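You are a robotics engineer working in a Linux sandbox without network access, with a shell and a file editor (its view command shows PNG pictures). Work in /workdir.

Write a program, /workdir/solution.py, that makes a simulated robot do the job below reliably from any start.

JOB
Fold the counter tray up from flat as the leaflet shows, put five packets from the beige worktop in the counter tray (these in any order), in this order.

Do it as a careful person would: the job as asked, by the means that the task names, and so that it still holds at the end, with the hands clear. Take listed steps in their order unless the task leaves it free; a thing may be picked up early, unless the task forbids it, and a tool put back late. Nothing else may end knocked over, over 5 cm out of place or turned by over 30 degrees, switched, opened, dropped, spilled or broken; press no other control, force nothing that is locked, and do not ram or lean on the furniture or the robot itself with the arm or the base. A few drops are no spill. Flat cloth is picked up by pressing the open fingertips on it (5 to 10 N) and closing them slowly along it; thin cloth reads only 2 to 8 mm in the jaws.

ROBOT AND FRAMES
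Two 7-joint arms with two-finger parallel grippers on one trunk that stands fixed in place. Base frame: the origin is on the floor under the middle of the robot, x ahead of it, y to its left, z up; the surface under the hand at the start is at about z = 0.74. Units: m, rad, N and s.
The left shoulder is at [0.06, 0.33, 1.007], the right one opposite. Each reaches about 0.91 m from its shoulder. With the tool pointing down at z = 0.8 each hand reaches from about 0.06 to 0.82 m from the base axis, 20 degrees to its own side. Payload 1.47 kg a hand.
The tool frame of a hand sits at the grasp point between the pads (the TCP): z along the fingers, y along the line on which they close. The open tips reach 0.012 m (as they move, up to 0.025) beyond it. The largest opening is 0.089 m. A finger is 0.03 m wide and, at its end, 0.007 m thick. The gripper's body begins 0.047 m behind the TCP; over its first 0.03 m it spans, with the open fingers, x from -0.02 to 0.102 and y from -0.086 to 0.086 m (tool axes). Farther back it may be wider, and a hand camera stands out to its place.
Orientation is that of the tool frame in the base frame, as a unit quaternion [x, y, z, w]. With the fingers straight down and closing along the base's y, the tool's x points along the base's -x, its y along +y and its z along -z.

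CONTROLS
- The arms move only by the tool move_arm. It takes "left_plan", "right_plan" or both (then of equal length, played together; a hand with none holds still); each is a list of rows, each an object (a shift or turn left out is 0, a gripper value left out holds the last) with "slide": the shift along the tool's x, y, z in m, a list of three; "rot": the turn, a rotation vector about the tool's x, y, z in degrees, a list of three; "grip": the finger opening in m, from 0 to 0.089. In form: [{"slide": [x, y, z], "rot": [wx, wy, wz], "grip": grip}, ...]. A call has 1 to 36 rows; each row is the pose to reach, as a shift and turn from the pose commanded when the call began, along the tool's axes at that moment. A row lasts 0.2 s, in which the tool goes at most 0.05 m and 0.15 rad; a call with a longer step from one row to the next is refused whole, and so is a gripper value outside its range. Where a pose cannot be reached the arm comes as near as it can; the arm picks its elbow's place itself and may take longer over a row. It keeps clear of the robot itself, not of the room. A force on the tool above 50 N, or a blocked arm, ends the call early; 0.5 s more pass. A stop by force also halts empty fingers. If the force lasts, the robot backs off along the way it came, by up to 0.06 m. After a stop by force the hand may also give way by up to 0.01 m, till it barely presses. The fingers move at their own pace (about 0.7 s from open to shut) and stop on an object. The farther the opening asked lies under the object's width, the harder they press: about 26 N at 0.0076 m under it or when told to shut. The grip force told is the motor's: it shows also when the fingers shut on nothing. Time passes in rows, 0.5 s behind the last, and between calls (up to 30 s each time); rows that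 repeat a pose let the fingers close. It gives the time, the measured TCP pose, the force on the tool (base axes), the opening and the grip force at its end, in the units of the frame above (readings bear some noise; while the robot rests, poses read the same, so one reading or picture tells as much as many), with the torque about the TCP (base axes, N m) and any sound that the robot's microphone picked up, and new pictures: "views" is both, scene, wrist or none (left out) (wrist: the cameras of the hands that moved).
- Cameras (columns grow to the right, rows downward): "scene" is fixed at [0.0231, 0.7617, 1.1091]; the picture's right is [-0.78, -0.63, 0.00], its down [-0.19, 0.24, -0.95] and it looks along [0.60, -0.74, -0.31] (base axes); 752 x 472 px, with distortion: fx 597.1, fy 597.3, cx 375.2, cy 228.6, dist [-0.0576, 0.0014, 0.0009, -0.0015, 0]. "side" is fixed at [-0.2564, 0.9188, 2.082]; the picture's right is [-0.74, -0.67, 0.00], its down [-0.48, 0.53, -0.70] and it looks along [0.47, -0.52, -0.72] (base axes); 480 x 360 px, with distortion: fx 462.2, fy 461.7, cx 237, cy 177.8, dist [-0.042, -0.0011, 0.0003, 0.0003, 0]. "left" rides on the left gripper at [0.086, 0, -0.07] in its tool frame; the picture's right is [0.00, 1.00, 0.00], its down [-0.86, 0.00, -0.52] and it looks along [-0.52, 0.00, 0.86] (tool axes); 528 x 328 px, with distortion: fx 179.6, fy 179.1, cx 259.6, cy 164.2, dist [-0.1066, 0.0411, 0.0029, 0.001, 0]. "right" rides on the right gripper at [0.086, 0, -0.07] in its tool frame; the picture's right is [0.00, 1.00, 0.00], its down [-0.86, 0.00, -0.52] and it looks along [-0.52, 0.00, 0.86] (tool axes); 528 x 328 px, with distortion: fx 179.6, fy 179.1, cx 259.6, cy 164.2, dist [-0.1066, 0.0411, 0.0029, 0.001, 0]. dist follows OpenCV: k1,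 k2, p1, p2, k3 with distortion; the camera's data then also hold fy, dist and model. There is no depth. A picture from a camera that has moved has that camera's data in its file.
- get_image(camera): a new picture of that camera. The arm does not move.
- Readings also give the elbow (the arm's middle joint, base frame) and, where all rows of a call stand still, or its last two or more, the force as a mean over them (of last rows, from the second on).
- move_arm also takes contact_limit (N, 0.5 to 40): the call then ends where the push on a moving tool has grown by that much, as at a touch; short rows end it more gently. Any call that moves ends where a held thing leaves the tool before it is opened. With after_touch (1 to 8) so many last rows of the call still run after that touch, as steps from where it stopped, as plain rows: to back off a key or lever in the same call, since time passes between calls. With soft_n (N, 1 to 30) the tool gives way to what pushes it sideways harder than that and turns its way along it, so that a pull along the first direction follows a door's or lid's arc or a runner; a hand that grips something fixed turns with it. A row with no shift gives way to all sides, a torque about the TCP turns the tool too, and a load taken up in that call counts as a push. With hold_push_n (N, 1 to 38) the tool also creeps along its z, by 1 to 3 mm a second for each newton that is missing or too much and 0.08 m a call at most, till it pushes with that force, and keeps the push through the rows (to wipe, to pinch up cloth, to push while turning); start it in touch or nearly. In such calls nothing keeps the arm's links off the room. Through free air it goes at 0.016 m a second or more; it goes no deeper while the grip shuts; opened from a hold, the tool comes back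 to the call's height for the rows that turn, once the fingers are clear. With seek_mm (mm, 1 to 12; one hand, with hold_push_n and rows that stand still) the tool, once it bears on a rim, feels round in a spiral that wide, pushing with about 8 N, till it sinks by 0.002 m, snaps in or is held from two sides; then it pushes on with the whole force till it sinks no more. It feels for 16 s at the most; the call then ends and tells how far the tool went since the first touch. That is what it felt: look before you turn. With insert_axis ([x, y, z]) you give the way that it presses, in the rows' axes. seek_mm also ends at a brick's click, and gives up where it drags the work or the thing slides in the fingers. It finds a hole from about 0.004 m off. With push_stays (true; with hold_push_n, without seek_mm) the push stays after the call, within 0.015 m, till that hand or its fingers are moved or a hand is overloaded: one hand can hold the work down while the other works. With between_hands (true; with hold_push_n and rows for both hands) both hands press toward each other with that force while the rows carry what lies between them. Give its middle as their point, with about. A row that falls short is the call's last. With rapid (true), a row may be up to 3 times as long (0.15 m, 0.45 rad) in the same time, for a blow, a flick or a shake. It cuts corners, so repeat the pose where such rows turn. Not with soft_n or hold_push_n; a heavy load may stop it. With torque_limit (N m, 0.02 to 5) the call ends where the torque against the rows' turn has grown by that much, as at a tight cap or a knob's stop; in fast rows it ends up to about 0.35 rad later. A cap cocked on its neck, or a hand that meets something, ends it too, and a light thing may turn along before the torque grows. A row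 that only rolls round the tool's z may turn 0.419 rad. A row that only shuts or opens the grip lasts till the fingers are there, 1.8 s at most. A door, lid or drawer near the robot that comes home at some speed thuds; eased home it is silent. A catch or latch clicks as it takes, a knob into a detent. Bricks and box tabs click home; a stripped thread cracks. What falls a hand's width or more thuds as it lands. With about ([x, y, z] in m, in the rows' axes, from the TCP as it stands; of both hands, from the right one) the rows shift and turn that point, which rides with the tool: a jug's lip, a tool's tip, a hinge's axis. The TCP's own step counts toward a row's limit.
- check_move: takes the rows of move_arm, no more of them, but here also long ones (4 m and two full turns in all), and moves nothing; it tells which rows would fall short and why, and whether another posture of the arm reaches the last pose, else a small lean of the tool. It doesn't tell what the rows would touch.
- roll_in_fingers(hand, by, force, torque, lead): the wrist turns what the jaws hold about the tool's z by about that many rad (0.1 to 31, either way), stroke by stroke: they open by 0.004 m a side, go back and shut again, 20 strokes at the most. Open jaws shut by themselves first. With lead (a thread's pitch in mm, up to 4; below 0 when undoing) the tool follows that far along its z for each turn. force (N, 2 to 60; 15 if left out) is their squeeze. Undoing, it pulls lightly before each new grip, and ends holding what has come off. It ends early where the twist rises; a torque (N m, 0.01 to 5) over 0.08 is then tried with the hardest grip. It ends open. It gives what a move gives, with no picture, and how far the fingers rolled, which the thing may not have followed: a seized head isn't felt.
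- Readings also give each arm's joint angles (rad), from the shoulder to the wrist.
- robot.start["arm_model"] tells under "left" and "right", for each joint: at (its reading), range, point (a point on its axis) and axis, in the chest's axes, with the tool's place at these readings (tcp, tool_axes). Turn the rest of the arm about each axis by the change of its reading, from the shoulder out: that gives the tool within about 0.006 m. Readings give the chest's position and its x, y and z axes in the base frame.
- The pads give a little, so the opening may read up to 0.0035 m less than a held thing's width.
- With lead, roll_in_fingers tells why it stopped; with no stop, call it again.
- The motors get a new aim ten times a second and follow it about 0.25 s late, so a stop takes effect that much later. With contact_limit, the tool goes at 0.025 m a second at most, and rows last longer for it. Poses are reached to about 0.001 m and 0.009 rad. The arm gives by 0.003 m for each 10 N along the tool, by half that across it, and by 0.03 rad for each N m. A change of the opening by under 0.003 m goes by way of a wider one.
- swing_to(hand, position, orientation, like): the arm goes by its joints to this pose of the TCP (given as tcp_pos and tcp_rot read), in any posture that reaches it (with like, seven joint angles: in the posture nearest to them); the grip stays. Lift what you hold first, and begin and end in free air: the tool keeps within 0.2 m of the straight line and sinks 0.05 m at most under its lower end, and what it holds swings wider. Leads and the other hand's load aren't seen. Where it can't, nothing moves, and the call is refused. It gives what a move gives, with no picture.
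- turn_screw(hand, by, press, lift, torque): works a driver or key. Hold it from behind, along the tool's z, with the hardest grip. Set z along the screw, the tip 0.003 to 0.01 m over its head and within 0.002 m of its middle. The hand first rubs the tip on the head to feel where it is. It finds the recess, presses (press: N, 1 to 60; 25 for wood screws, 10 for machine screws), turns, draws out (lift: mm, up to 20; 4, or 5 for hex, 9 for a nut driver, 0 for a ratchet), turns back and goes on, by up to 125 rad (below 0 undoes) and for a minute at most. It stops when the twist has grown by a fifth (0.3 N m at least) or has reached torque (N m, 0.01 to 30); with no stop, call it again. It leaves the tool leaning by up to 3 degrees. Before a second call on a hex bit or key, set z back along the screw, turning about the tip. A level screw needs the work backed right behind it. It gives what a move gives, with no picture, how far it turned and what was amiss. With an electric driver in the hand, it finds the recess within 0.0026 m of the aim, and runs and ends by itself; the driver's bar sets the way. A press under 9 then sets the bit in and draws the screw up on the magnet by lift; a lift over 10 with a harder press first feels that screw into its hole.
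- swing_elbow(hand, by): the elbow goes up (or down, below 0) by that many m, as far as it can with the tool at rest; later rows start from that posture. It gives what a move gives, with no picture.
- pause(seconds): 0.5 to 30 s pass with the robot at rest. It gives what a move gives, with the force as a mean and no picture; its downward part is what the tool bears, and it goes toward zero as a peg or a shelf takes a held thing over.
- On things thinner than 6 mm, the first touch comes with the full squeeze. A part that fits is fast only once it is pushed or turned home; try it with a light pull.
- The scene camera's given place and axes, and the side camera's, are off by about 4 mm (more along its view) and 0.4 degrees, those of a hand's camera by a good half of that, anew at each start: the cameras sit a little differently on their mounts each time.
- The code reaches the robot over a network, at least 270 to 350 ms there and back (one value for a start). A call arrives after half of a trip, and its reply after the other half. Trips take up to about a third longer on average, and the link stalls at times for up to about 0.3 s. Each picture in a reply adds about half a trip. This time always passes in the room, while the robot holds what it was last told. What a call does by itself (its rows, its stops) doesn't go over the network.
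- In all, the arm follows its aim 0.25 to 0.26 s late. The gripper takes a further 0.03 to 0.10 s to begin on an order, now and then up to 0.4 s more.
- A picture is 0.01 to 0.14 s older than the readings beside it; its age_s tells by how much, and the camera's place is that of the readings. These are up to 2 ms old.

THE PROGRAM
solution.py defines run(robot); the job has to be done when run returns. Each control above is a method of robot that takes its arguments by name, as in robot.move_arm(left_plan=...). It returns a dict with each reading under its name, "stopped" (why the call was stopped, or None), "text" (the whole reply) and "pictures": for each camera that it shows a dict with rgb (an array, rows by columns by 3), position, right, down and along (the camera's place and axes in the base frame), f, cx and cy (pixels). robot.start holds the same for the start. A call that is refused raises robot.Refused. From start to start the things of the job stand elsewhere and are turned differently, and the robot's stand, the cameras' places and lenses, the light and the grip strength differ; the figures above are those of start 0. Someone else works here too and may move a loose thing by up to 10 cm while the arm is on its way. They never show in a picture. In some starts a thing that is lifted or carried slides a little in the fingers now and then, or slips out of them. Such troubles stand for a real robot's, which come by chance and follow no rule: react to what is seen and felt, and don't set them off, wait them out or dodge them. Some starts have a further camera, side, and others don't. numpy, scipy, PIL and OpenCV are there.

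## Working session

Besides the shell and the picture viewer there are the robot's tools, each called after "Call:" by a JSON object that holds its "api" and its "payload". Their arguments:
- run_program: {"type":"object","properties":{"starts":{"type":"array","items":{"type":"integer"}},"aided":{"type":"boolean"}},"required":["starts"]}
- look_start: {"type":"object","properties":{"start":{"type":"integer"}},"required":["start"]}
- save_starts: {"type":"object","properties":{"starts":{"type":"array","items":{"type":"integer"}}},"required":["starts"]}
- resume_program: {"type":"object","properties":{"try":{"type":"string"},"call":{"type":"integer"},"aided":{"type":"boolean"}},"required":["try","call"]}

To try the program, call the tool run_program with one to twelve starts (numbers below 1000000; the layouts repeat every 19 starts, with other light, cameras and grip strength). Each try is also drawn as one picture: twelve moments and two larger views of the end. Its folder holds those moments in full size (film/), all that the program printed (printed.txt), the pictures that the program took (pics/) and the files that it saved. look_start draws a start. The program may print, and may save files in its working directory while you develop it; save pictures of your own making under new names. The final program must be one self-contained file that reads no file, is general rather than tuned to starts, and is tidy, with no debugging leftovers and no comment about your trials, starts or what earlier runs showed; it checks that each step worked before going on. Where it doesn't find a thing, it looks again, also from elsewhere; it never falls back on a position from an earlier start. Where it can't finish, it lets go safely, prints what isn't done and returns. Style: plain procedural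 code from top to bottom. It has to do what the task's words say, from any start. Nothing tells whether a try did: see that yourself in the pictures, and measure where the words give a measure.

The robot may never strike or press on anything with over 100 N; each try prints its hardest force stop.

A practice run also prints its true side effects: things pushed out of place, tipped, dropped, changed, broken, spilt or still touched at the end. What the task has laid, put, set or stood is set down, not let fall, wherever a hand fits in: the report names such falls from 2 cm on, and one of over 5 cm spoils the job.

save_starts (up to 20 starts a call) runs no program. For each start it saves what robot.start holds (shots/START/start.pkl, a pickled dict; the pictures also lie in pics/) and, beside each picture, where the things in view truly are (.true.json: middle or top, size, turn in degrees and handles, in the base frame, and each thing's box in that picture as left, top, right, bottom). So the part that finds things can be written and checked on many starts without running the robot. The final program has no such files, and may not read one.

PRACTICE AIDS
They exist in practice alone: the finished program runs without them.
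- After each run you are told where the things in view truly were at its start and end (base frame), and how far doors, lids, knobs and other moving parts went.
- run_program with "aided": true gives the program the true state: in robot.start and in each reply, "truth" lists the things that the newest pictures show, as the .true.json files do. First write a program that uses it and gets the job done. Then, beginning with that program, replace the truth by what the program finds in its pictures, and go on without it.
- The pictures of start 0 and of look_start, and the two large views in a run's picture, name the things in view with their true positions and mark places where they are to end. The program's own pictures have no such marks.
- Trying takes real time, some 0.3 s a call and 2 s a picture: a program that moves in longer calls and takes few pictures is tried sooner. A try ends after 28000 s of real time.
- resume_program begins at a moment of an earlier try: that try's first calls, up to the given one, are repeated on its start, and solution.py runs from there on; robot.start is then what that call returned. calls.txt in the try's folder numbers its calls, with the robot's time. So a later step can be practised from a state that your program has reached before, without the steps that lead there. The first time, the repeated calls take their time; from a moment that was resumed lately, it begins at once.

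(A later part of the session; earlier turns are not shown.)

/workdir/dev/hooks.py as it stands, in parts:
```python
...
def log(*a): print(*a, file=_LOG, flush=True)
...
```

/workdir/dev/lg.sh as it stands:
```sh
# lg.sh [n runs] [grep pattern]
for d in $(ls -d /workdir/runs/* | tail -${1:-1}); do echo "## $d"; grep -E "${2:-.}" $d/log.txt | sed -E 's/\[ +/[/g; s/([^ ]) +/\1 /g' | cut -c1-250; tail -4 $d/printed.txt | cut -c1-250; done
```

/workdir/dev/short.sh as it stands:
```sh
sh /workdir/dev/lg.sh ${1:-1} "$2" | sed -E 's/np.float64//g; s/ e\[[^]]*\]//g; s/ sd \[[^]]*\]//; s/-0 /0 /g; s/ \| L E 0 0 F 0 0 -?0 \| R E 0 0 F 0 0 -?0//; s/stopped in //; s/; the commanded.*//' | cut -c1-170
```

View /workdir/runs/093_start28/film.png

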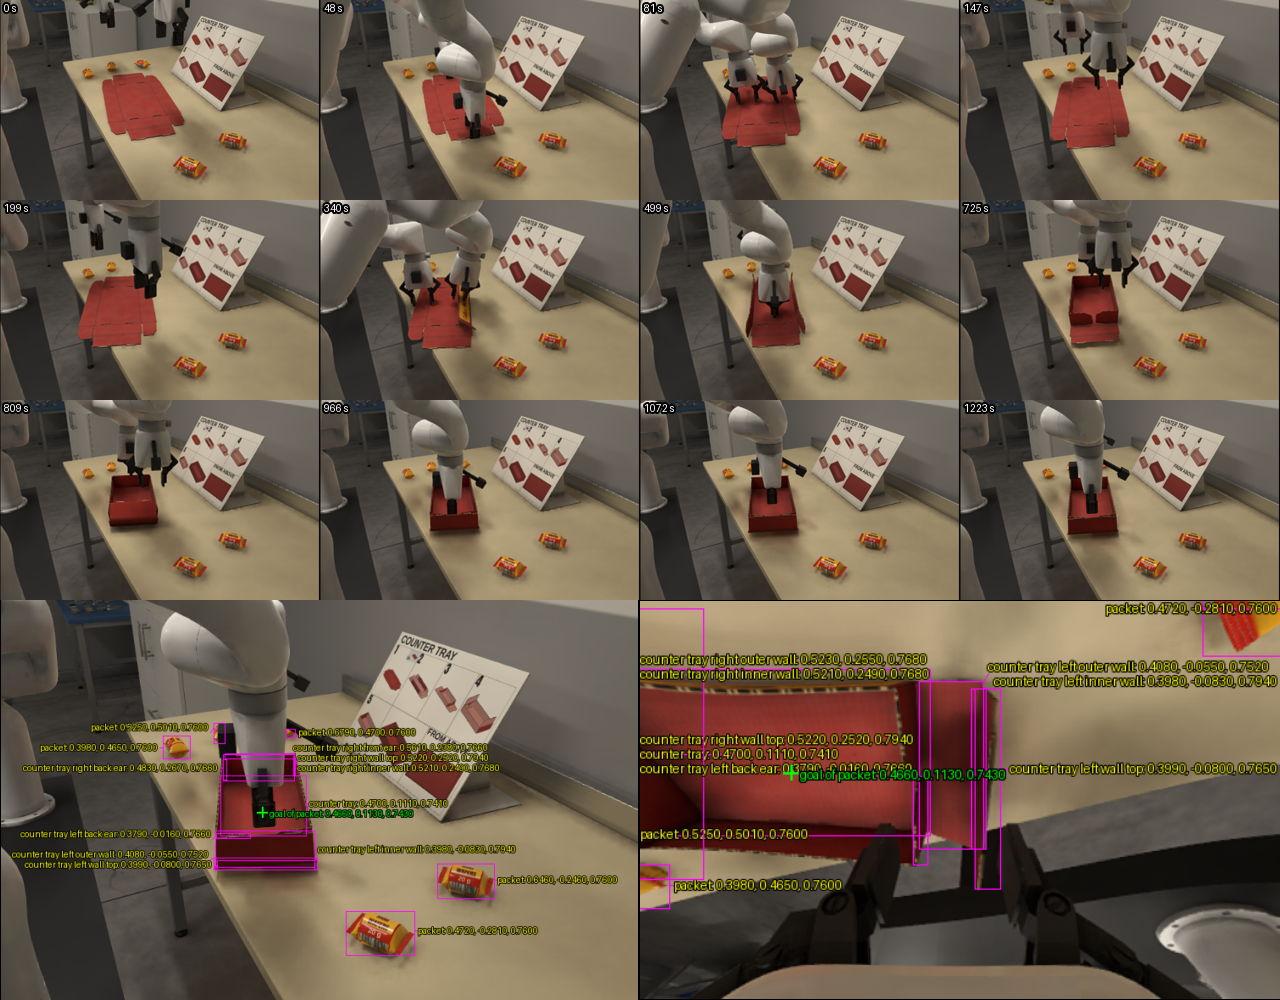

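```bash
cd /workdir && L=runs/093_start28/log.txt; sed -E 's/\[ +/[/g; s/([^ ]) +/\1 /g; s/np.float64//g; s/ sd \[[^]]*\]//' $L | awk '/== fold_end/{p=1} p' | head -62 | cut -c1-260; ls runs/093_start28/film runs/093_start28/*.pkl
```

```text
== fold_end('left',) W 86 86 | L E 90 90 F 90 95 84 | R E 91 87 F 0 0 0 call 333 t=692
  confirmed err [0.5 1.2 0. ] share 0.95
   337 lower:2 l e[0.2 -0.1 0.5] f[0 0 1] g55.8/0 | r e[0.9 -0.8 -0.7] f[0 1 0] g55.6/0 
  felt {'r': (0.4), 'l': (-1.0)}
   342 pry:7 l e[2. 0.5 2.4] f[2 0 3] g56.2/2 | r e[-0.4 -0.9 0.2] f[-1 0 4] g56.2/2 
   343 play:1 l e[10.7 1.8 5.2] f[14 3 5] g58.6/8 | r e[-7.3 -1.3 -3.6] f[-11 -1 1] g58.1/6 
   344 play:1 l e[7. 1.6 5. ] f[9 2 5] g57.6/6 | r e[-4.6 -0.1 -0.2] f[-9 0 6] g62.0/6 
   345 play:1 l e[2.3 1. 4.5] f[2 -3 8] g57.1/2 | r e[-0.1 -0.9 -1.1] f[1 0 0] g63.9/0 
   346 pry:13 l e[-0.2 0.5 0.6] f[0 1 0] g79.6/0 | r e[-0.8 -0.8 -1.1] f[1 0 0] g79.6/0 
  located 349 [486 127 -21] err [1.3 -0.8 0.1] share 0.98 wall-1=84 wall1=87 || W 86 86 | L E 90 90 F 90 95 84 | R E 91 87 F 0 1 14
  confirmed err [0.8 -1.1 0.2] share 0.95
   352 lower:2 l e[-0.4 0.1 0.9] f[1 -1 -1] g0.2/23 
   353 hold_tray:8 l e[0.2 0.5 2.1] f[0 -1 5] g0.2/22 
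   354 hold_tray:11 l e[0.6 2.6 4.2] f[0 1 8] g0.2/22 
   355 hold_tray:11 l e[0.8 2.6 5.5] f[0 5 9] g0.2/22 
   356 hold_tray:11 l e[1.1 3.6 6.6] f[1 3 11] g0.2/22 
   357 hold_tray:11 l e[1.1 4.2 7.2] f[0 1 12] g0.2/22 
  confirmed err [0.6 -1.9 0.4] share 0.96
   360 lower:2 l e f[0 1 13] g0.2/21 | r e[-0.1 -1.1 -0.2] f[0 0 0] g55.7/0 
   361 roll_end:9 l e f[1 2 13] g0.2/22 | r e[0.2 -0.8 -0.3] f[-1 0 0] g55.7/0 
   363 roll_end:10 l e f[1 1 13] g0.2/22 | r e[-2.4 0.9 0. ] f[-3 0 2] g56.8/2 
   364 roll_end:11 l e f[1 1 12] g0.2/22 | r e[1. 0.3 1.8] f[0 0 2] g0.0/21 
   365 roll_end:12 l e f[0 1 14] g0.2/22 | r e[0.8 -0.6 1.3] f[1 0 2] g58.4/1 
   366 roll_end:13 l e f[1 1 13] g0.2/22 | r e[0.5 -0.5 0.8] f[0 -1 2] g48.2/1 
      STOP 367 stopped in row 11 (left hand): the force on the tool passed its limit at 50 N (the readings are from after the stop); the commande
   367 lock_end:2 r e[-1.7 -0.4 -1.4] f[0 0 1] g46.8/15 
   368 fold_end:18 r e[2. 0.1 1.5] f[-1 1 0] g88.8/0 
FAILED 368 stopped in row 11 (left hand): the force on the tool passed its limit at 50 N (the readings are from after the stop); the commanded pose is now the measured one [('fold_end', 973), ('lock_end', 926), ('move', 1357), ('move', 526)] W 86 86 | L E 90 9
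   now W 86 86 | L E 90 90 F 90 95 84 | R E 89 88 F 68 57 32
   370 let_go:14 l e[0.4 2.8 7.3] f[0 -1 0] g0.2/23 
   371 let_go:14 r e[0.8 0. 1.2] f[1 0 0] g88.8/0 
  located 374 [486 132 -21] err [1.5 0.3 0.1] share 0.97 ear-1-1=86 ear1-1=86 inner-1=41 outer-1=50 top-1=43 wall-1=84 wall1=87 || W 86 86 | L E 90 90 F 90 95 84 | R E 89 88 F 52 51 30
  stock 0 [473 -279 30] [397 464 1] [525 499 -19] [642 -248 36] [682 470 28]
  working place [486 132 -21] left
  located 389 [485 133 -21] err [0.3 0.6 0.2] share 1.00 wall-1=85 wall1=85 || W 86 86 | L E 90 90 F 90 95 84 | R E 89 88 F 52 51 30
  confirmed err [0.2 0.7 0.2] share 1.00
   392 lower:2 l e[0.6 0.1 -0.6] f[0 0 0] g0.1/22 
   393 hold_tray:8 l e[1.1 0.8 1.8] f[0 1 3] g0.1/22 
   394 hold_tray:11 l e[1.7 2.5 4.6] f[1 2 8] g0.1/22 
   395 hold_tray:11 l e[2.1 3.2 5.8] f[2 1 11] g0.1/22 
   396 hold_tray:11 l e[2.3 3.7 6.4] f[2 1 12] g0.1/22 
  confirmed err [0.6 0.3 0.4] share 0.99
   399 lower:2 l e f[2 3 12] g0.1/22 | r e[1. -1. 1.] f[0 -1 0] g56.0/0 
   400 roll_end:9 l e f[0 2 12] g0.1/22 | r e[1. 0.2 1.4] f[-1 0 0] g56.0/0 
   401 roll_end:10 l e f[0 2 12] g0.1/22 | r e[0.6 -0.8 2. ] f[0 0 1] g56.6/0 
   402 roll_end:11 l e f[0 2 12] g0.1/22 | r e[1.4 -0.9 1.2] f[0 1 -1] g0.1/22 
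   403 roll_end:12 l e f[0 1 13] g0.1/22 | r e[0.8 -0.9 1.5] f[0 -1 0] g57.6/0 
   404 roll_end:13 l e f[-1 2 13] g0.1/22 | r e[1.2 -0.2 1.4] f[-1 -1 1] g48.2/0 
   405 lock_end:2 l e f[1 2 13] g0.1/22 | r e[1.2 -0.3 1.8] f[1 0 1] g39.7/0 
   406 lock_end:3 l e[0.7 -0.8 0.3] f[-1 0 0] g0.1/23 
   407 lock_end:5 r e[1.4 -0.1 1.4] f[0 0 1] g3.0/25 
   408 lock_end:9 r e[1.1 0.1 1.2] f[0 0 0] g3.9/0 
   409 lock_end:11 r e[2.7 -0.1 4.2] f[-1 0 6] g3.9/0 
   410 lock_end:12 r e[1. 0.2 2.5] f[0 0 0] g30.0/0 
   412 press_end:5 r e[1.6 -0.3 2. ] f[0 0 1] g3.3/25 
   413 press_end:7 r e[1.1 -0.4 0.2] f[1 0 -1] g3.3/25 
   414 press_end:8 r e[3.6 0.1 -41.9] f[-8 -4 28] g3.3/25 
   415 press_end:9 r e[1.5 2. -2.6] f[0 0 0] g3.3/25 
FAILED 415 the tabs did not click [('fold_end', 982)] W 86 86 | L E 90 90 F 90 94 85 | R E 92 92 F 23 39 24 tilt 1
   now W 86 86 | L E 90 90 F 90 94 85 | R E 92 92 F 23 39 24 tilt 1
   417 let_go:10 r e[-0.5 -0.1 -0.6] f[0 0 0] g17.8/0 
   418 let_go:14 l e[0.9 -0.7 0.3] f[0 -1 1] g0.1/22 
runs/093_start28/cp_13.pkl
runs/093_start28/cp_223.pkl
runs/093_start28/cp_245.pkl
runs/093_start28/cp_265.pkl
runs/093_start28/cp_287.pkl
runs/093_start28/cp_333.pkl
runs/093_start28/cp_35.pkl

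runs/093_start28/film:
00_0s.png
01_48s.png
02_81s.png
03_147s.png
04_199s.png
05_340s.png
06_499s.png
07_725s.png
08_809s.png
09_966s.png
10_1072s.png
11_1223s.png
```

View /workdir/runs/093_start28/film/02_81s.png

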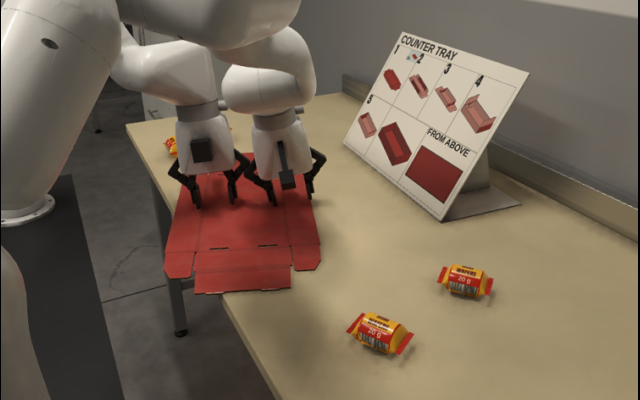

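View /workdir/runs/093_start28/film/07_725s.png

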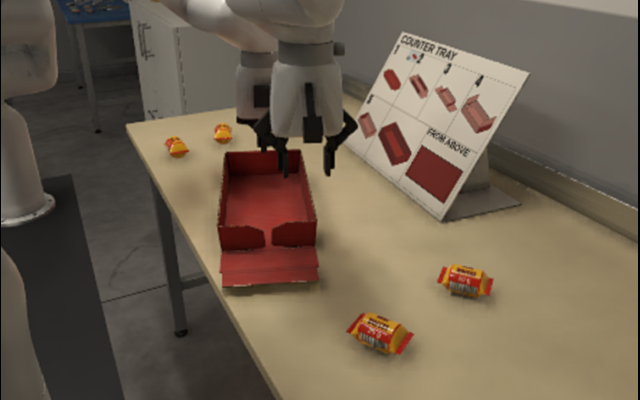

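```bash
cd /workdir && sed -n '40,46p;88,95p;360,368p' runs/093_start28/calls.txt; L=runs/093_start28/log.txt; sed -E 's/\[ +/[/g; s/([^ ]) +/\1 /g; s/np.float64//g; s/ sd \[[^]]*\]//' $L | awk '/FAILED 415/{p=1} p' | head -34 | cut -c1-220
```

```text
40 72.1 s move_arm
41 73.2 s move_arm
42 74.4 s move_arm
43 76.1 s move_arm
44 78.8 s move_arm
45 80.7 s move_arm
46 81.0 s get_image
88 154.2 s get_image
89 158.8 s move_arm
90 159.9 s move_arm
91 161.0 s move_arm
92 162.7 s move_arm
93 165.3 s move_arm
94 167.5 s move_arm
95 167.8 s get_image
360 743.1 s move_arm
361 744.2 s move_arm
362 752.3 s move_arm
363 754.2 s move_arm
364 757.2 s move_arm
365 760.3 s move_arm
366 762.8 s move_arm
367 766.5 s move_arm
368 767.8 s move_arm
FAILED 415 the tabs did not click [('fold_end', 982)] W 86 86 | L E 90 90 F 90 94 85 | R E 92 92 F 23 39 24 tilt 1
   now W 86 86 | L E 90 90 F 90 94 85 | R E 92 92 F 23 39 24 tilt 1
   417 let_go:10 r e[-0.5 -0.1 -0.6] f[0 0 0] g17.8/0 
   418 let_go:14 l e[0.9 -0.7 0.3] f[0 -1 1] g0.1/22 
   419 let_go:14 r e[-1.1 -0.1 -0.2] f[0 0 0] g17.8/0 
  located 422 [489 132 -21] err [0.6 0.5 -0.1] share 0.99 ear-1-1=86 ear1-1=86 inner-1=10 outer-1=39 top-1=13 wall-1=90 wall1=90 || W 86 86 | L E 90 90 F 90 94 85 | R E 92 88 F 24 39 24
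  stock 0 [473 -279 30] [396 464 1] [526 499 -20] [642 -248 37] [682 469 28]
  working place [489 132 -21] left
  located 437 [487 134 -21] err [-0.9 1.7 -0.1] share 0.99 wall-1=92 wall1=89 || W 86 86 | L E 90 90 F 90 94 85 | R E 92 88 F 24 39 24
  confirmed err [-1.1 1.7 0. ] share 0.97
   440 lower:2 l e[0.3 -0.6 -0.1] f[0 0 0] g0.0/22 
   441 hold_tray:8 l e[1. 1. 1.8] f[0 0 4] g0.0/21 
   442 hold_tray:11 l e[2.1 2.8 4.3] f[1 2 9] g0.0/22 
   443 hold_tray:11 l e[2. 3.1 5.4] f[2 2 10] g0.0/22 
   444 hold_tray:11 l e[2.2 3.1 6.5] f[2 3 10] g0.0/22 
   445 hold_tray:11 l e[2.4 3.6 7.1] f[1 4 12] g0.0/22 
  confirmed err [-1.3 1.7 0.1] share 0.97
   448 lower:2 l e f[2 3 12] g0.0/22 | r e[-0.7 -1. -0.8] f[0 0 -1] g55.8/0 
   449 roll_end:9 l e f[2 3 12] g0.0/22 | r e[-0.3 -0.9 -1. ] f[0 0 -1] g55.8/0 
   450 roll_end:10 l e f[2 3 12] g0.0/22 | r e[-0.4 -0.7 -0.1] f[-1 -1 0] g55.8/0 
   451 roll_end:11 l e f[2 2 12] g0.0/22 | r e[-0.4 -0. -0.3] f[0 0 0] g0.0/21 
   452 roll_end:12 l e f[2 2 12] g0.0/22 | r e[-0.9 -0.9 -0.7] f[0 -1 0] g57.8/0 
   453 roll_end:13 l e f[2 3 12] g0.0/22 | r e[-0.3 0.1 -0.6] f[0 0 -1] g47.2/0 
   454 lock_end:2 l e f[1 1 12] g0.0/22 | r e[-0.5 -0.2 -0.7] f[0 -1 0] g39.7/0 
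   455 lock_end:3 l e[0.8 -0.1 0.3] f[-1 0 1] g0.0/23 
   456 lock_end:5 r e[-0.1 -0. -0.7] f[0 0 0] g3.5/25 
   457 lock_end:9 r e[-0.5 -0.3 -0.9] f[-1 0 1] g4.0/0 
   458 lock_end:11 r e[2. 0.9 3.9] f[0 0 9] g4.0/0 
   459 lock_end:12 r e[-0.8 -0.5 -0.3] f[0 0 0] g30.1/0 
   461 press_end:5 r e[-0.7 -0.8 -0.6] f[0 -1 0] g0.0/22 
   462 press_end:7 r e[0.1 -0.5 -0.6] f[0 0 0] g0.0/22 
   463 press_end:8 r e[5.4 3.9 -18. ] f[-1 1 24] g0.0/22 
   464 press_end:9 r e[-0.5 -1.1 -3.5] f[1 0 0] g0.0/22 
FAILED 464 the tabs did not click [('fold_end', 982)] W 91 91 | L E 90 90 F 90 94 85 | R E 89 88 F 23 40 24
```

```bash
cd /workdir && cat > dev/pries.py <<'E'
import re,sys,glob
for f in sorted(sum((glob.glob('/workdir/runs/%s_*/log.txt'%n) for n in sys.argv[1:]),[])):
    L=open(f).read().replace('np.float64','').split('\n'); out=[]
    for i,l in enumerate(L):
        if re.search(r' pry:\d+ ',l) and i+1<len(L) and 'play' in L[i+1]:
            F=lambda l:[ [int(x) for x in m.split()] for m in re.findall(r' f\[([^\]]*)\]',l)]
            felt=[x for x in L[max(0,i-3):i] if 'felt' in x]
            felt=dict(re.findall(r"'(\w)': \(?(-?[\d.]+)",felt[-1])) if felt else {}
            pl=[x for x in L[i+1:i+6] if 'play' in x][:2]
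            res=next((x for x in L[i:] if 'located' in x or 'FAILED' in x),'')
            res=re.sub(r'.*(\|\||\]) W','W',res)
            a=F(pl[0]); b=F(pl[1]) if len(pl)>1 else []
            kind='wall' if abs(a[0][1])>abs(a[0][0]) else 'end'
            m=re.search(r'W (\S+) (\S+) .*F (\S+ \S+ \S+) \|.*F (\S+ \S+ \S+)',res)
            out.append('   %s %s felt %s/%s z0 %s | %s | %s -> %s'%(l.split()[0],kind,felt.get('l'),felt.get('r'),[x[2] for x in F(l)],a,b, (m.group(1,2) if kind=='wall' else m.group(3,4)) if m else res[:30]))
    print(f.split('/')[-2]); print('\n'.join(x.replace(', ',' ').replace("'",'') for x in out))
E
python3 dev/pries.py 090 093
```

```text
090_start0
   64 wall felt -0.9/-0.9 z0 [7 4] | [[1 -16 3] [-1 19 10]] | [[5 -21 6] [-3 18 9]] -> (18 0)
   81 wall felt 0.5/-2.4 z0 [4 6] | [[0 -16 1] [-1 19 9]] | [[0 -5 -1] [0 6 3]] -> (40 1)
   112 wall felt 0.5/0.4 z0 [5 6] | [[0 -17 0] [1 22 12]] | [[3 -11 9] [-1 19 14]] -> (88 22)
   128 wall felt 0.5/-1.0 z0 [3 7] | [[0 -17 9] [1 21 14]] | [[1 -4 1] [0 9 14]] -> (88 42)
   202 end felt -1.0/-0.8 z0 [4 3] | [[14 1 7] [-10 2 4]] | [[12 0 7] [-10 0 5]] -> (0 2 11 0 -0 0)
   247 end felt -1.0/-0.6 z0 [5 5] | [[11 2 9] [-10 -1 2]] | [[9 1 12] [-7 0 3]] -> (90 94 85 1 7 8)
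090_start12
   66 wall felt 1.9/-2.5 z0 [1 6] | [[0 -15 1] [-1 19 9]] | [[4 -21 4] [-4 20 6]] -> (14 -0)
   83 wall felt 0.7/-2.5 z0 [5 6] | [[0 -13 3] [1 20 10]] | [[2 -16 6] [0 13 8]] -> (28 0)
   99 wall felt 0.6/0.5 z0 [5 6] | [[0 -14 3] [-1 19 10]] | [[0 -5 1] [-1 4 0]] -> (47 1)
   133 wall felt 0.8/-0.7 z0 [6 6] | [[1 -17 1] [0 21 15]] | [[4 -15 10] [-2 17 16]] -> (88 20)
   149 wall felt 0.7/1.9 z0 [6 7] | [[1 -12 4] [-1 21 17]] | [[1 -6 2] [-2 10 19]] -> (88 37)
   227 end felt -0.9/0.4 z0 [3 5] | [[13 0 3] [-11 2 3]] | [[8 2 5] [-9 0 6]] -> (0 2 12 -0 -0 0)
   273 end felt -2.2/0.4 z0 [6 2] | [[14 0 8] [-9 -1 0]] | [[10 0 12] [-10 0 6]] -> (90 93 86 0 6 11)
090_start2
   69 wall felt 0.5/1.9 z0 [5 4] | [[1 19 9] [-1 -16 0]] | [[1 1 0] [0 0 2]] -> (0 -0)
   87 wall felt -2.4/-3.7 z0 [8 3] | [[0 20 10] [2 -18 2]] | [[1 19 11] [-3 -19 6]] -> (18 1)
   103 wall felt -0.8/-1.0 z0 [5 2] | [[0 20 8] [1 -17 2]] | [[1 10 4] [0 -10 1]] -> (32 1)
   141 wall felt 2.0/-1.0 z0 [6 2] | [[0 23 12] [1 -20 4]] | [[1 17 16] [1 -10 5]] -> (88 30)
   222 end felt -2.3/-2.2 z0 [6 6] | [[13 1 6] [-16 3 7]] | [[12 -1 8] [-12 0 8]] -> (0 1 14 0 -0 0)
   268 end felt 0.4/-0.9 z0 [2 4] | [[11 1 3] [-14 1 4]] | [[8 -1 6] [-10 -2 5]] -> (90 95 85 0 2 11)
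090_start3
   79 wall felt 0.6/-1.1 z0 [7 5] | [[2 -12 4] [1 19 10]] | [[2 -19 8] [-3 17 5]] -> (14 0)
   95 wall felt 2.0/-1.0 z0 [4 5] | [[0 -13 4] [-2 18 11]] | [[2 -12 1] [-1 9 6]] -> (30 1)
   127 wall felt 0.8/1.9 z0 [7 6] | [[1 -18 1] [0 21 13]] | [[3 -13 8] [0 20 12]] -> (88 21)
   144 wall felt -0.6/1.9 z0 [7 5] | [[1 -15 6] [1 19 12]] | [[1 -5 1] [-1 9 15]] -> (88 38)
   222 end felt -1.0/-1.1 z0 [5 5] | [[14 0 7] [-11 1 6]] | [[11 0 8] [-9 2 7]] -> (0 1 13 0 -0 0)
   269 end felt -0.9/-0.7 z0 [5 4] | [[13 -1 8] [-9 0 1]] | [[9 -1 9] [-8 0 5]] -> (90 81 98 0 8 8)
093_start19
   65 wall felt 2.1/-0.9 z0 [3 5] | [[0 -16 3] [-1 19 10]] | [[4 -20 4] [-3 18 7]] -> (18 -0)
   81 wall felt 1.1/-1.1 z0 [6 5] | [[0 -14 5] [0 20 9]] | [[1 -5 0] [0 4 1]] -> (42 1)
   116 wall felt 1.9/0.6 z0 [5 6] | [[-1 -15 0] [0 20 16]] | [[2 -11 5] [-1 17 16]] -> (88 20)
   130 wall felt 2.2/2.2 z0 [6 5] | [[-1 -14 5] [2 21 14]] | [[1 -4 2] [1 8 15]] -> (88 42)
   208 end felt -1.0/-1.0 z0 [5 3] | [[15 0 6] [-9 0 3]] | [[9 1 5] [-9 2 5]] -> (0 0 10 0 -0 -0)
   256 end felt -2.4/-2.0 z0 [5 7] | [[12 2 9] [-8 0 3]] | [[9 2 8] [-9 -1 4]] -> (90 94 85 0 7 8)
093_start20
   64 wall felt 0.5/0.6 z0 [5 5] | [[-1 -15 4] [-2 18 10]] | [[4 -19 6] [-2 18 7]] -> (16 0)
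   79 wall felt 0.7/0.5 z0 [6 5] | [[-2 -14 4] [-1 17 10]] | [[1 -9 2] [-1 7 4]] -> (35 1)
   111 wall felt 0.6/0.5 z0 [5 6] | [[1 -16 2] [2 22 13]] | [[2 -13 8] [0 17 16]] -> (87 25)
   127 wall felt -0.7/0.5 z0 [8 6] | [[-1 -13 6] [1 20 16]] | [[1 -4 1] [0 9 16]] -> (87 40)
   226 end felt -1.0/0.4 z0 [5 5] | [[13 1 4] [-11 3 4]] | [[11 -2 7] [-9 1 6]] -> (0 0 12 0 -0 0)
   273 end felt -2.3/0.6 z0 [5 3] | [[12 1 10] [-11 0 4]] | [[9 2 10] [-10 1 4]] -> (90 94 85 1 5 10)
093_start22
   68 wall felt 1.9/-2.5 z0 [3 5] | [[1 -15 3] [-1 19 9]] | [[3 -19 4] [-4 20 7]] -> (16 0)
   84 wall felt 0.5/-0.9 z0 [6 6] | [[-1 -16 5] [-1 18 11]] | [[1 -7 2] [-1 7 4]] -> (38 1)
   118 wall felt -0.5/2.0 z0 [6 7] | [[-2 -16 2] [-1 21 14]] | [[2 -14 8] [-2 18 18]] -> (88 19)
   133 wall felt 0.9/2.0 z0 [4 6] | [[0 -15 5] [-1 20 15]] | [[0 -4 2] [-1 9 15]] -> (88 40)
   212 end felt -1.0/0.9 z0 [5 9] | [[14 0 6] [-9 -1 8]] | [[11 0 7] [-9 -2 10]] -> (0 2 11 -0 0 0)
   258 end felt -2.4/1.9 z0 [4 2] | [[12 2 9] [-9 0 0]] | [[8 0 11] [-7 0 3]] -> (90 94 86 1 8 6)
093_start25
   35 wall felt -0.9/0.9 z0 [6 6] | [[0 19 10] [3 -16 5]] | [[3 20 9] [-2 -18 8]] -> (17 -0)
   52 wall felt 0.5/0.5 z0 [5 5] | [[1 17 9] [2 -13 6]] | [[1 9 5] [0 -13 5]] -> (32 1)
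   84 wall felt 2.0/0.4 z0 [5 8] | [[1 21 12] [0 -17 1]] | [[1 18 14] [-3 -13 8]] -> (88 21)
   99 wall felt 1.9/0.4 z0 [4 5] | [[0 21 12] [-1 -16 7]] | [[0 9 15] [0 -4 1]] -> (88 41)
   196 end felt -1.0/-2.6 z0 [4 8] | [[12 1 3] [-14 2 10]] | [[11 0 7] [-11 0 11]] -> (0 3 12 0 0 0)
   241 end felt -1.1/-2.2 z0 [6 5] | [[10 2 6] [-11 -1 6]] | [[9 2 7] [-9 -1 4]] -> (89 91 88 1 4 10)
093_start28
   43 wall felt 0.9/0.4 z0 [6 4] | [[0 -15 4] [0 19 9]] | [[1 0 -1] [0 -1 3]] -> (0 0)
   92 wall felt 2.1/2.1 z0 [1 5] | [[2 -16 -1] [-1 17 7]] | [[-1 -3 4] [2 3 -2]] -> (2 0)
   144 wall felt 0.8/-0.8 z0 [8 7] | [[0 -11 1] [-1 16 10]] | [[3 -17 4] [-2 16 5]] -> (22 0)
   159 wall felt 2.0/0.5 z0 [3 6] | [[-2 -14 2] [-2 18 9]] | [[0 -4 0] [0 5 1]] -> (40 1)
   188 wall felt 1.9/3.4 z0 [4 5] | [[1 -17 2] [1 19 12]] | [[3 -14 8] [-1 20 12]] -> (87 21)
   202 wall felt 1.9/1.9 z0 [4 6] | [[-2 -15 6] [1 19 14]] | [[0 -4 1] [0 9 16]] -> (87 39)
   297 end felt -2.6/-0.8 z0 [5 6] | [[15 0 4] [-12 0 7]] | [[10 -1 7] [-11 1 8]] -> (0 1 14 0 0 0)
   342 end felt -1.0/0.4 z0 [3 4] | [[14 3 5] [-11 -1 1]] | [[9 2 5] [-9 0 6]] -> (90 95 84 0 1 14)
093_start32
   65 wall felt 0.4/0.9 z0 [5 6] | [[-1 19 10] [1 -18 5]] | [[4 20 9] [-2 -17 6]] -> (15 0)
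   81 wall felt 0.4/2.0 z0 [5 2] | [[1 19 11] [1 -16 5]] | [[0 0 0] [-2 -1 2]] -> (24 0)
   99 wall felt -0.7/-1.0 z0 [7 3] | [[2 17 11] [2 -16 1]] | [[-1 7 2] [3 -19 3]] -> (34 0)
   139 wall felt 0.6/-2.4 z0 [8 4] | [[0 16 15] [1 -27 5]] | [[1 15 16] [0 -11 5]] -> (92 29)
   156 wall felt 2.0/-2.4 z0 [5 8] | [[0 12 15] [3 -31 7]] | [[3 6 12] [-1 -5 1]] -> (92 39)
   334 end felt -0.9/-2.5 z0 [4 6] | [[13 0 2] [-16 2 8]] | [[11 -2 8] [-10 -2 9]] -> (0 0 12 -0 -0 0)
   381 end felt -1.9/-0.9 z0 [5 4] | [[13 2 6] [-15 1 3]] | [[12 0 6] [-12 -1 9]] -> (90 94 85 0 1 16)
093_start33
   73 wall felt 0.5/0.5 z0 [4 5] | [[1 20 8] [2 -16 7]] | [[2 18 8] [-2 -18 7]] -> (20 -0)
   88 wall felt 0.6/2.0 z0 [5 4] | [[2 19 9] [1 -15 4]] | [[0 6 1] [1 -6 1]] -> (40 1)
   118 wall felt 1.9/0.5 z0 [6 8] | [[-1 22 12] [-2 -19 3]] | [[0 19 14] [-2 -14 7]] -> (88 20)
   133 wall felt 0.6/2.2 z0 [7 2] | [[-1 22 15] [-2 -15 6]] | [[1 10 18] [0 -5 2]] -> (88 39)
   211 end felt 0.4/-2.5 z0 [0 7] | [[13 0 3] [-14 2 10]] | [[9 -2 4] [-11 1 11]] -> (0 5 11 0 -0 -0)
   256 end felt -0.9/-1.0 z0 [5 4] | [[8 1 4] [-10 1 5]] | [[8 2 8] [-8 0 4]] -> (90 93 86 1 6 8)
093_start37
   87 wall felt 0.5/0.7 z0 [4 6] | [[2 18 9] [1 -15 4]] | [[1 19 7] [-3 -20 6]] -> (18 0)
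   104 wall felt 0.6/-0.9 z0 [5 6] | [[1 19 8] [0 -12 4]] | [[-1 6 3] [0 -8 5]] -> (36 1)
   139 wall felt 0.5/2.0 z0 [7 5] | [[0 20 16] [-2 -14 1]] | [[1 18 15] [-3 -12 8]] -> (88 20)
   154 wall felt 2.0/0.5 z0 [5 2] | [[0 20 12] [-1 -17 8]] | [[1 10 14] [-1 -5 0]] -> (88 40)
   254 end felt -1.0/-2.4 z0 [6 4] | [[14 1 1] [-13 1 11]] | [[11 -1 6] [-11 1 9]] -> (0 0 12 0 -0 0)
   318 end felt 0.4/-0.9 z0 [4 6] | [[12 0 5] [-13 1 10]] | [[5 0 2] [-10 2 8]] -> (1 1 18 0 -0 -0)
   362 end felt -1.0/-1.1 z0 [7 5] | [[13 2 10] [-12 -1 6]] | [[10 2 10] [-10 0 5]] -> (90 95 84 0 4 10)
```

```bash
cd /workdir && c() { sed -E 's/\[ +/[/g; s/([^ ]) +/\1 /g; s/np.float64//g; s/ sd \[[^]]*\]//; s/ e\[[^]]*\]//g; s/-0 /0 /g; s/ \| L E 0 0 F 0 0 -?0 \| R E 0 0 F 0 0 -?0//' $1; }; c runs/093_start32/log.txt | awk '/^ ?99 pry/{p=1} /FAILED 300/{print; exit} p' | grep -vE 'hold_tray|confirmed|felt' | cut -c1-200
```

```text
FAILED 300 the tabs did not click [('fold_end', 982)] W 87 86 | L E 88 86 F 0 0 0 | R E 92 89 F 0 0 -0
```

```bash
cd /workdir && cat > dev/c.sh <<'E'
# c.sh RUN FROM TO [exclude]
sed -E 's/\[ +/[/g; s/([^ ]) +/\1 /g; s/np.float64//g; s/ sd \[[^]]*\]//; s/ e\[[^]]*\]//g; s/-0 /0 /g; s/ \| L E 0 0 F 0 0 -?0 \| R E 0 0 F 0 0 -?0//; s/stopped in //; s/; the commanded.*//' /workdir/runs/$1/log.txt | awk -v a=$2 -v b=$3 '{n=0; if ($1 ~ /^[0-9]+$/) n=$1; else if ($2 ~ /^[0-9]+$/ && $1 != "stock" && $1 != "inside") n=$2; if (n) cur=n+0; if (cur>=a && cur<=b) print}' | grep -vE "${4:-hold_tray|confirmed|felt}" | cut -c1-200
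E
sh dev/c.sh 093_start32 99 300
```

```text
   99 pry:7 l f[1 4 7] g57.2/3 | r f[1 -1 3] g56.0/0 
   100 play:1 l f[2 17 11] g60.2/11 | r f[2 -16 1] g58.3/7 
   101 play:1 l f[-1 7 2] g61.0/4 | r f[3 -19 3] g58.9/13 
      STOP 102 row 2 (right hand): the held thing left the tool
   103 play:1 l f[1 1 0] g64.5/0 | r f[0 2 5] g57.2/2 
   104 pry:13 l f[-1 0 0] g79.9/0 | r f[0 0 0] g80.6/0 
  located 107 [499 32 8] err [-0.2 0.4 0.2] share 1.00 wall-1=0 wall1=30 || W 34 0
   111 lower:2 l f[-1 0 0] g56.3/0 | r f[0 -1 1] g55.7/0 
   117 sweep:7 l f[0 0 0] g56.3/0 | r f[2 -1 3] g56.2/1 
   118 sweep:7 l f[0 11 11] g32.7/5 | r f[0 -7 4] g57.3/5 
   119 sweep:7 l f[-1 13 9] g32.7/5 | r f[0 -8 5] g57.3/5 
   120 sweep:7 l f[-1 14 10] g32.7/6 | r f[0 -8 4] g57.3/5 
   121 sweep:7 l f[-1 12 10] g32.7/6 | r f[0 -9 4] g57.3/5 
   122 sweep:7 l f[0 13 13] g32.7/6 | r f[0 -8 5] g57.3/5 
      STOP 124 row 6 (right hand): the held thing left the tool
   125 sweep:7 l f[0 0 0] g46.6/0 | r f[-1 0 6] g55.5/0 
   126 bend_wall:21 l f[0 0 0] g46.6/0 | r f[0 1 0] g79.7/0 
  located 129 [501 33 9] err [0.4 0. 0. ] share 0.95 ear1-1=-33 ear11=-2 wall-1=0 wall1=92 || W 92 0 | L E -32 0 F 0 0 0 | R E -32 0 F 0 0 -0
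   133 lower:2 l f[-1 0 0] g30.0/0 | r f[0 -1 0] g55.3/0 
   139 pry:7 l f[1 4 8] g30.6/1 | r f[0 -5 4] g56.4/3 
   140 play:1 l f[0 16 15] g32.6/7 | r f[1 -27 5] g60.4/15 
   141 play:1 l f[1 15 16] g32.9/6 | r f[0 -11 5] g62.2/6 
   142 play:1 l f[-3 3 7] g31.4/1 | r f[0 0 2] g64.1/0 
   143 pry:13 l f[0 0 0] g54.5/0 | r f[1 -1 0] g80.6/0 
  located 146 [501 32 10] err [0.5 0.4 -0.5] share 0.95 wall-1=24 wall1=92 || W 92 29 | L E -32 0 F 0 0 0 | R E -32 0 F 0 0 -0
   150 lower:2 l f[1 -1 -1] g30.3/0 | r f[0 0 0] g55.9/0 
   156 pry:7 l f[0 3 5] g30.8/1 | r f[1 -10 8] g58.7/7 
   157 play:1 l f[0 12 15] g31.9/5 | r f[3 -31 7] g61.9/16 
      STOP 158 row 4 (right hand): the held thing left the tool
   159 play:1 l f[3 6 12] g30.9/2 | r f[-1 -5 1] g61.2/2 
   160 play:1 l f[-1 -2 2] g30.2/0 | r f[0 1 -1] g64.0/0 
   161 pry:13 l f[0 0 0] g53.6/0 | r f[0 1 0] g80.9/0 
  located 164 [494 31 10] err [0.7 0.1 -0.1] share 0.95 wall-1=37 wall1=92 || W 92 39 | L E -32 0 F 0 0 0 | R E -32 0 F 0 0 -0
   168 lower:2 l f[0 -1 0] g30.1/0 | r f[1 0 0] g55.8/0 
   175 sweep:7 l f[-1 3 8] g30.0/1 | r f[0 0 0] g55.9/0 
   176 sweep:7 l f[1 8 7] g30.8/3 | r f[-2 -13 13] g32.1/6 
   178 sweep:7 l f[0 3 7] g30.0/0 | r f[1 1 0] g46.3/0 
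   179 bend_wall:21 l f[1 0 -1] g53.9/0 | r f[0 0 -1] g46.3/0 
  located 182 [494 30 11] err [1.2 0.2 -0.3] share 0.97 ear-1-1=-7 ear-11=-7 wall-1=85 wall1=92 || W 92 86 | L E -32 -7 F 0 0 0 | R E -32 -7 F 0 0 -0
== fold_walls W 92 86 | L E -32 -7 F 0 0 0 | R E -32 -7 F 0 0 0 call 182 t=363
  working place [494 30 11] left
   187 lower:2 l f[0 0 1] g61.9/0 
   188 pick:5 l f[0 0 0] g37.1/27 
      STOP 190 row 16 (left hand): the force on the tool changed by as much as was asked
   190 set_down:5 l f[-1 -1 0] g37.1/26 
   191 set_down:11 l f[1 0 0] g46.5/0 
   192 set_down:13 l f[0 0 0] g46.5/0 
  parked [416 406 9]
  located 196 [494 30 11] err [1.3 0.1 -0.3] share 0.96 wall-1=85 wall1=92 || W 92 86 | L E -32 -7 F 0 0 0 | R E -32 -7 F 0 0 -0
== make_room W 92 86 | L E -32 -7 F 0 0 0 | R E -32 -7 F 0 0 0 call 196 t=391
   199 lower:2 r f[0 -1 0] g0.0/21 
      STOP 206 row 6 (left hand): the force on the tool changed by as much as was asked
   206 lower:2 l f[1 0 0] g0.2/23 
FAILED 206 something was in the hand's way [('fold_ears', 888), ('lower', 574)] W 82 86 | L E -25 -7 F 0 0 0 | R E -32 -7 F 0 0 -0
   now W 82 86 | L E -25 -7 F 0 0 0 | R E -32 -7 F 0 0 -0
   208 let_go:14 l f[0 0 1] g0.2/23 
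   209 let_go:14 r f[0 0 0] g0.0/21 
  located 213 [493 29 11] err [0.7 0.7 -0. ] share 1.00 ear-1-1=-7 ear-11=-8 ear1-1=-33 ear11=-27 inner-1=-1 inner1=7 outer-1=2 outer1=0 top-1=-1 top1=6 wall-1=85 wall1=82 || W 82 86 | L E -25 -7 F 0 
  stock 0 [460 -300 12] [569 399 0] [420 405 7] [738 295 10] [650 -436 27]
  working place [493 29 11] left
  located 229 [493 28 11] err [0.7 0.5 -0. ] share 0.99 wall-1=85 wall1=82 || W 82 86 | L E -25 -7 F 0 0 0 | R E -32 -7 F 0 0 -0
   233 lower:2 r f[1 0 0] g0.2/21 
   240 lower:2 l f[-1 1 1] g0.2/22 | r e f[1 3 12] g0.2/22 
   241 fold_ears:19 l f[0 -2 1] g0.2/23 | r e f[1 1 12] g0.2/22 
   243 fold_ears:21 l f[-1 0 0] g0.2/22 | r e f[0 1 12] g0.2/22 
   245 lower:2 l f[0 0 0] g0.2/22 | r e f[0 1 12] g0.2/22 
   246 fold_ears:19 l f[0 1 0] g0.2/23 | r e f[1 1 12] g0.2/22 
   248 fold_ears:21 l f[0 0 0] g0.2/22 | r e f[0 2 12] g0.2/22 
  located 251 [492 28 11] err [0.6 0.5 0. ] share 1.00 ear-11=86 ear11=86 wall-1=82 wall1=85 || W 86 83 | L E 93 86 F 0 0 0 | R E -32 -7 F 0 0 -0
== fold_ears('left',) W 86 83 | L E 93 86 F 0 0 0 | R E -32 -7 F 0 0 0 call 251 t=498
   254 lower:2 l f[0 0 -1] g0.3/23 
   260 lower:2 l e f[0 2 14] g0.3/22 | r f[0 1 0] g0.2/22 
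   261 fold_ears:19 l e f[1 2 14] g0.3/21 | r f[0 0 0] g0.2/23 
   263 fold_ears:21 l e f[0 1 13] g0.3/22 | r f[0 1 0] g0.2/23 
   266 lower:2 l e f[0 1 13] g0.3/22 | r f[0 1 0] g0.2/22 
   267 fold_ears:19 l e f[1 2 14] g0.3/22 | r f[0 1 1] g0.2/22 
   269 fold_ears:21 l e f[0 1 13] g0.3/22 | r f[0 -1 0] g0.2/23 
  located 273 [489 30 11] err [0.3 2.5 0.1] share 1.00 ear-1-1=86 ear1-1=86 wall-1=80 wall1=87 || W 87 81 | L E 93 86 F 0 0 0 | R E 92 90 F 0 0 -0
== fold_ears('right',) W 87 81 | L E 93 86 F 0 0 0 | R E 92 90 F 0 0 0 call 273 t=551
   276 lower:2 r f[0 0 -1] g0.0/22 
   283 lower:2 l f[0 -1 -1] g55.8/0 | r e f[-2 1 13] g0.0/22 
   284 roll_end:9 l f[-1 -1 0] g55.8/0 | r e f[-1 1 12] g0.0/22 
   286 roll_end:10 l f[0 0 0] g55.8/0 | r e f[0 1 13] g0.0/22 
   287 roll_end:11 l f[0 1 0] g0.0/23 | r e f[0 1 13] g0.0/22 
   288 roll_end:12 l f[0 0 -1] g57.8/0 | r e f[0 0 13] g0.0/22 
   289 roll_end:13 l f[0 0 0] g48.6/1 | r e f[0 1 13] g0.0/22 
   290 lock_end:2 l f[0 1 0] g40.8/0 | r e f[0 -1 13] g0.0/23 
   291 lock_end:3 r f[1 0 -1] g0.0/22 
   292 lock_end:5 l f[1 0 0] g2.7/25 
   293 lock_end:9 l f[0 -1 0] g3.9/0 
   294 lock_end:11 l f[1 -1 4] g3.9/0 
   295 lock_end:12 l f[1 -1 0] g29.9/0 
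   297 press_end:5 l f[0 0 0] g0.0/22 
   298 press_end:7 l f[0 0 0] g0.0/23 
   299 press_end:8 l f[4 -7 28] g0.0/22 
   300 press_end:9 l f[0 0 0] g0.0/23 
FAILED 300 the tabs did not click [('fold_end', 982)] W 87 86 | L E 88 86 F 0 0 0 | R E 92 89 F 0 0 -0
   now W 87 86 | L E 88 86 F 0 0 0 | R E 92 89 F 0 0 -0
```

```bash
cd /workdir && sh dev/c.sh 093_start37 246 345 'hold_tray|press_end' | cut -c1-190; sh dev/c.sh 093_start37 405 470 'hold_tray|press_end' | cut -c1-190
```

```text
   248 lower:2 l f[0 0 1] g56.1/0 | r f[0 0 0] g56.4/0 
  felt {'l': (-1.0), 'r': (-2.4)}
   254 pry:7 l f[4 -1 6] g57.2/3 | r f[-3 0 4] g57.3/2 
   255 play:1 l f[14 1 1] g58.7/8 | r f[-13 1 11] g59.7/8 
   256 play:1 l f[11 -1 6] g61.6/7 | r f[-11 1 9] g58.9/7 
   257 play:1 l f[0 0 0] g63.6/0 | r f[-4 1 11] g57.6/4 
   258 pry:13 l f[0 1 1] g79.8/0 | r f[0 1 0] g79.7/0 
  located 261 [547 92 3] err [1.6 1.5 -0.3] share 1.00 wall-1=80 wall1=83 || W 82 81 | L E 92 86 F 0 0 12 | R E 91 89 F 0 0 0
  confirmed err [1.5 1.9 -0.4] share 1.00
   265 lower:2 r f[1 0 0] g0.1/22 
  confirmed err [1.3 1.9 -0.4] share 1.00
   271 lower:2 l f[0 0 0] g55.6/0 | r e f[2 2 15] g0.1/23 
   272 roll_end:9 l f[-1 0 0] g55.6/0 | r e f[0 3 15] g0.1/22 
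   274 roll_end:10 l f[-1 0 1] g55.6/0 | r e f[-1 1 15] g0.1/22 
   275 roll_end:11 l f[0 1 0] g0.0/21 | r e f[0 1 14] g0.1/22 
   276 roll_end:12 l f[0 0 -1] g57.8/0 | r e f[0 2 15] g0.1/22 
   277 roll_end:13 l f[-1 1 -1] g47.7/0 | r e f[0 1 15] g0.1/22 
   278 lock_end:2 l f[0 0 0] g39.7/0 | r e f[0 1 16] g0.1/22 
   279 lock_end:3 r f[0 0 0] g0.1/21 
   280 lock_end:5 l f[0 1 1] g2.9/25 
   281 lock_end:9 l f[1 -1 0] g4.4/0 
   282 lock_end:11 l f[0 1 7] g4.4/0 
   283 lock_end:12 l f[0 1 0] g29.8/0 
FAILED 288 the tabs did not click [('fold_end', 982)] W 82 81 | L E 90 83 F 0 -1 11 | R E 91 89 F 0 0 0
   now W 82 81 | L E 90 83 F 0 -1 11 | R E 91 89 F 0 0 0
   290 let_go:14 l f[1 0 0] g0.0/23 
   291 let_go:14 r f[0 0 1] g0.1/22 
  located 294 [550 94 2] err [1. 0.7 -0.3] share 1.00 ear-1-1=86 ear-11=86 ear1-1=85 ear11=86 inner-1=0 inner1=0 outer-1=1 outer1=4 top-1=0 top1=1 wall-1=84 wall1=90 || W 82 85 | L E 90 83 F
  stock 0 [515 -337 -31] [626 446 -5] [788 -297 40] [825 396 11] [529 488 -16]
  working place [550 94 2] left
  located 309 [550 94 2] err [1.2 0.8 -0.3] share 1.00 wall-1=84 wall1=90 || W 82 85 | L E 90 83 F 0 -1 11 | R E 91 89 F 0 0 -0
  confirmed err [0.8 -0.3 -0. ] share 1.00
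   313 lower:2 l f[1 0 -1] g55.4/0 | r f[-1 0 0] g55.4/0 
  felt {'l': (0.4), 'r': (-0.9)}
   318 pry:7 l f[3 -1 4] g56.2/2 | r f[-4 0 6] g56.9/2 
   319 play:1 l f[12 0 5] g57.9/6 | r f[-13 1 10] g58.9/8 
   320 play:1 l f[5 0 2] g61.1/3 | r f[-10 2 8] g57.9/6 
   321 play:1 l f[1 1 0] g64.2/0 | r f[-3 3 11] g57.3/3 
   322 pry:13 l f[1 -1 0] g79.6/0 | r f[0 -1 0] g80.4/0 
  located 325 [550 93 2] err [1.1 1.2 -0.4] share 1.00 wall-1=84 wall1=90 || W 82 85 | L E 90 83 F 1 1 18 | R E 91 89 F 0 0 -0
  confirmed err [1.3 1.6 -0.3] share 1.00
   328 lower:2 r f[1 0 0] g0.1/22 
  confirmed err [1.3 1.6 -0.3] share 1.00
   333 lower:2 l f[0 -1 0] g55.9/0 | r e f[1 2 13] g0.1/22 
   334 roll_end:9 l f[0 0 0] g55.9/0 | r e f[2 1 13] g0.1/22 
   336 roll_end:10 l f[3 0 3] g56.2/2 | r e f[0 1 13] g0.1/21 
   337 roll_end:11 l f[-1 0 4] g0.1/22 | r e f[1 1 14] g0.1/22 
   338 roll_end:12 l f[-1 0 3] g57.9/1 | r e f[1 0 14] g0.1/22 
   339 roll_end:13 l f[-1 0 2] g48.0/1 | r e f[0 2 13] g0.1/22 
   340 lock_end:2 l f[-2 0 0] g41.0/2 | r e f[1 0 13] g0.1/22 
   341 lock_end:3 r f[0 1 1] g0.1/22 
   342 lock_end:5 l f[1 -1 0] g9.3/28 
   343 lock_end:9 l f[-1 0 0] g9.3/20 
      heard click, click
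   344 lock_end:11 l f[0 -2 23] g9.3/20 
   345 lock_end:12 l f[1 -1 -1] g29.3/0 
   405 pick:5 r f[0 0 0] g37.4/24 
      STOP 407 row 16 (right hand): the force on the tool changed by as much as was asked
   407 set_down:5 r f[0 0 1] g37.4/24 
   408 set_down:11 r f[-1 0 0] g47.3/0 
   409 set_down:13 r f[0 1 0] g47.3/0 
  parked [713 -297 36]
      STOP 415 row 6 (left hand): the force on the tool changed by as much as was asked
   415 lower:2 l f[0 0 2] g61.6/0 
FAILED 415 something was in the hand's way [('fill_tray', 1229), ('g', 1366), ('park', 1103), ('pick', 1058)] W 89 86 | L E 90 90 F 90 95 85 | R E 90 90 F 90 94 85
   now W 89 86 | L E 90 90 F 90 95 85 | R E 90 90 F 90 94 85
   417 let_go:14 l f[-1 -1 0] g61.6/0 
   418 let_go:14 r f[1 0 1] g55.5/0 
  located 421 [553 97 1] err [3.4 1. -0.2] share 1.00 wall-1=82 wall1=92 || W 89 86 | L E 90 90 F 90 95 85 | R E 90 90 F 90 94 85
  inside 0
  stock 0 [514 -337 -31] [626 446 -5] [712 -294 40] [826 396 12] [529 487 -17]
      STOP 442 row 6 (left hand): the force on the tool changed by as much as was asked
   442 lower:2 l f[0 0 0] g61.2/0 
FAILED 442 something was in the hand's way [('fill_tray', 1229), ('g', 1366), ('park', 1103), ('pick', 1058)] W 89 86 | L E 90 90 F 90 95 85 | R E 90 90 F 90 94 85
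   now W 89 86 | L E 90 90 F 90 95 85 | R E 90 90 F 90 94 85
   444 let_go:14 l f[0 1 -1] g61.2/0 
   445 let_go:14 r f[0 0 -1] g55.5/0 
  located 448 [553 97 1] err [3.2 1.1 -0.3] share 1.00 wall-1=83 wall1=91 || W 89 86 | L E 90 90 F 90 95 85 | R E 90 90 F 90 94 85
  inside 0
  stock 0 [515 -337 -31] [626 446 -5] [712 -295 40] [826 396 11] [530 488 -18]
   468 lower:2 l f[-1 -2 4] g62.1/1 
   469 pick:5 l f[0 0 2] g38.7/27 
```

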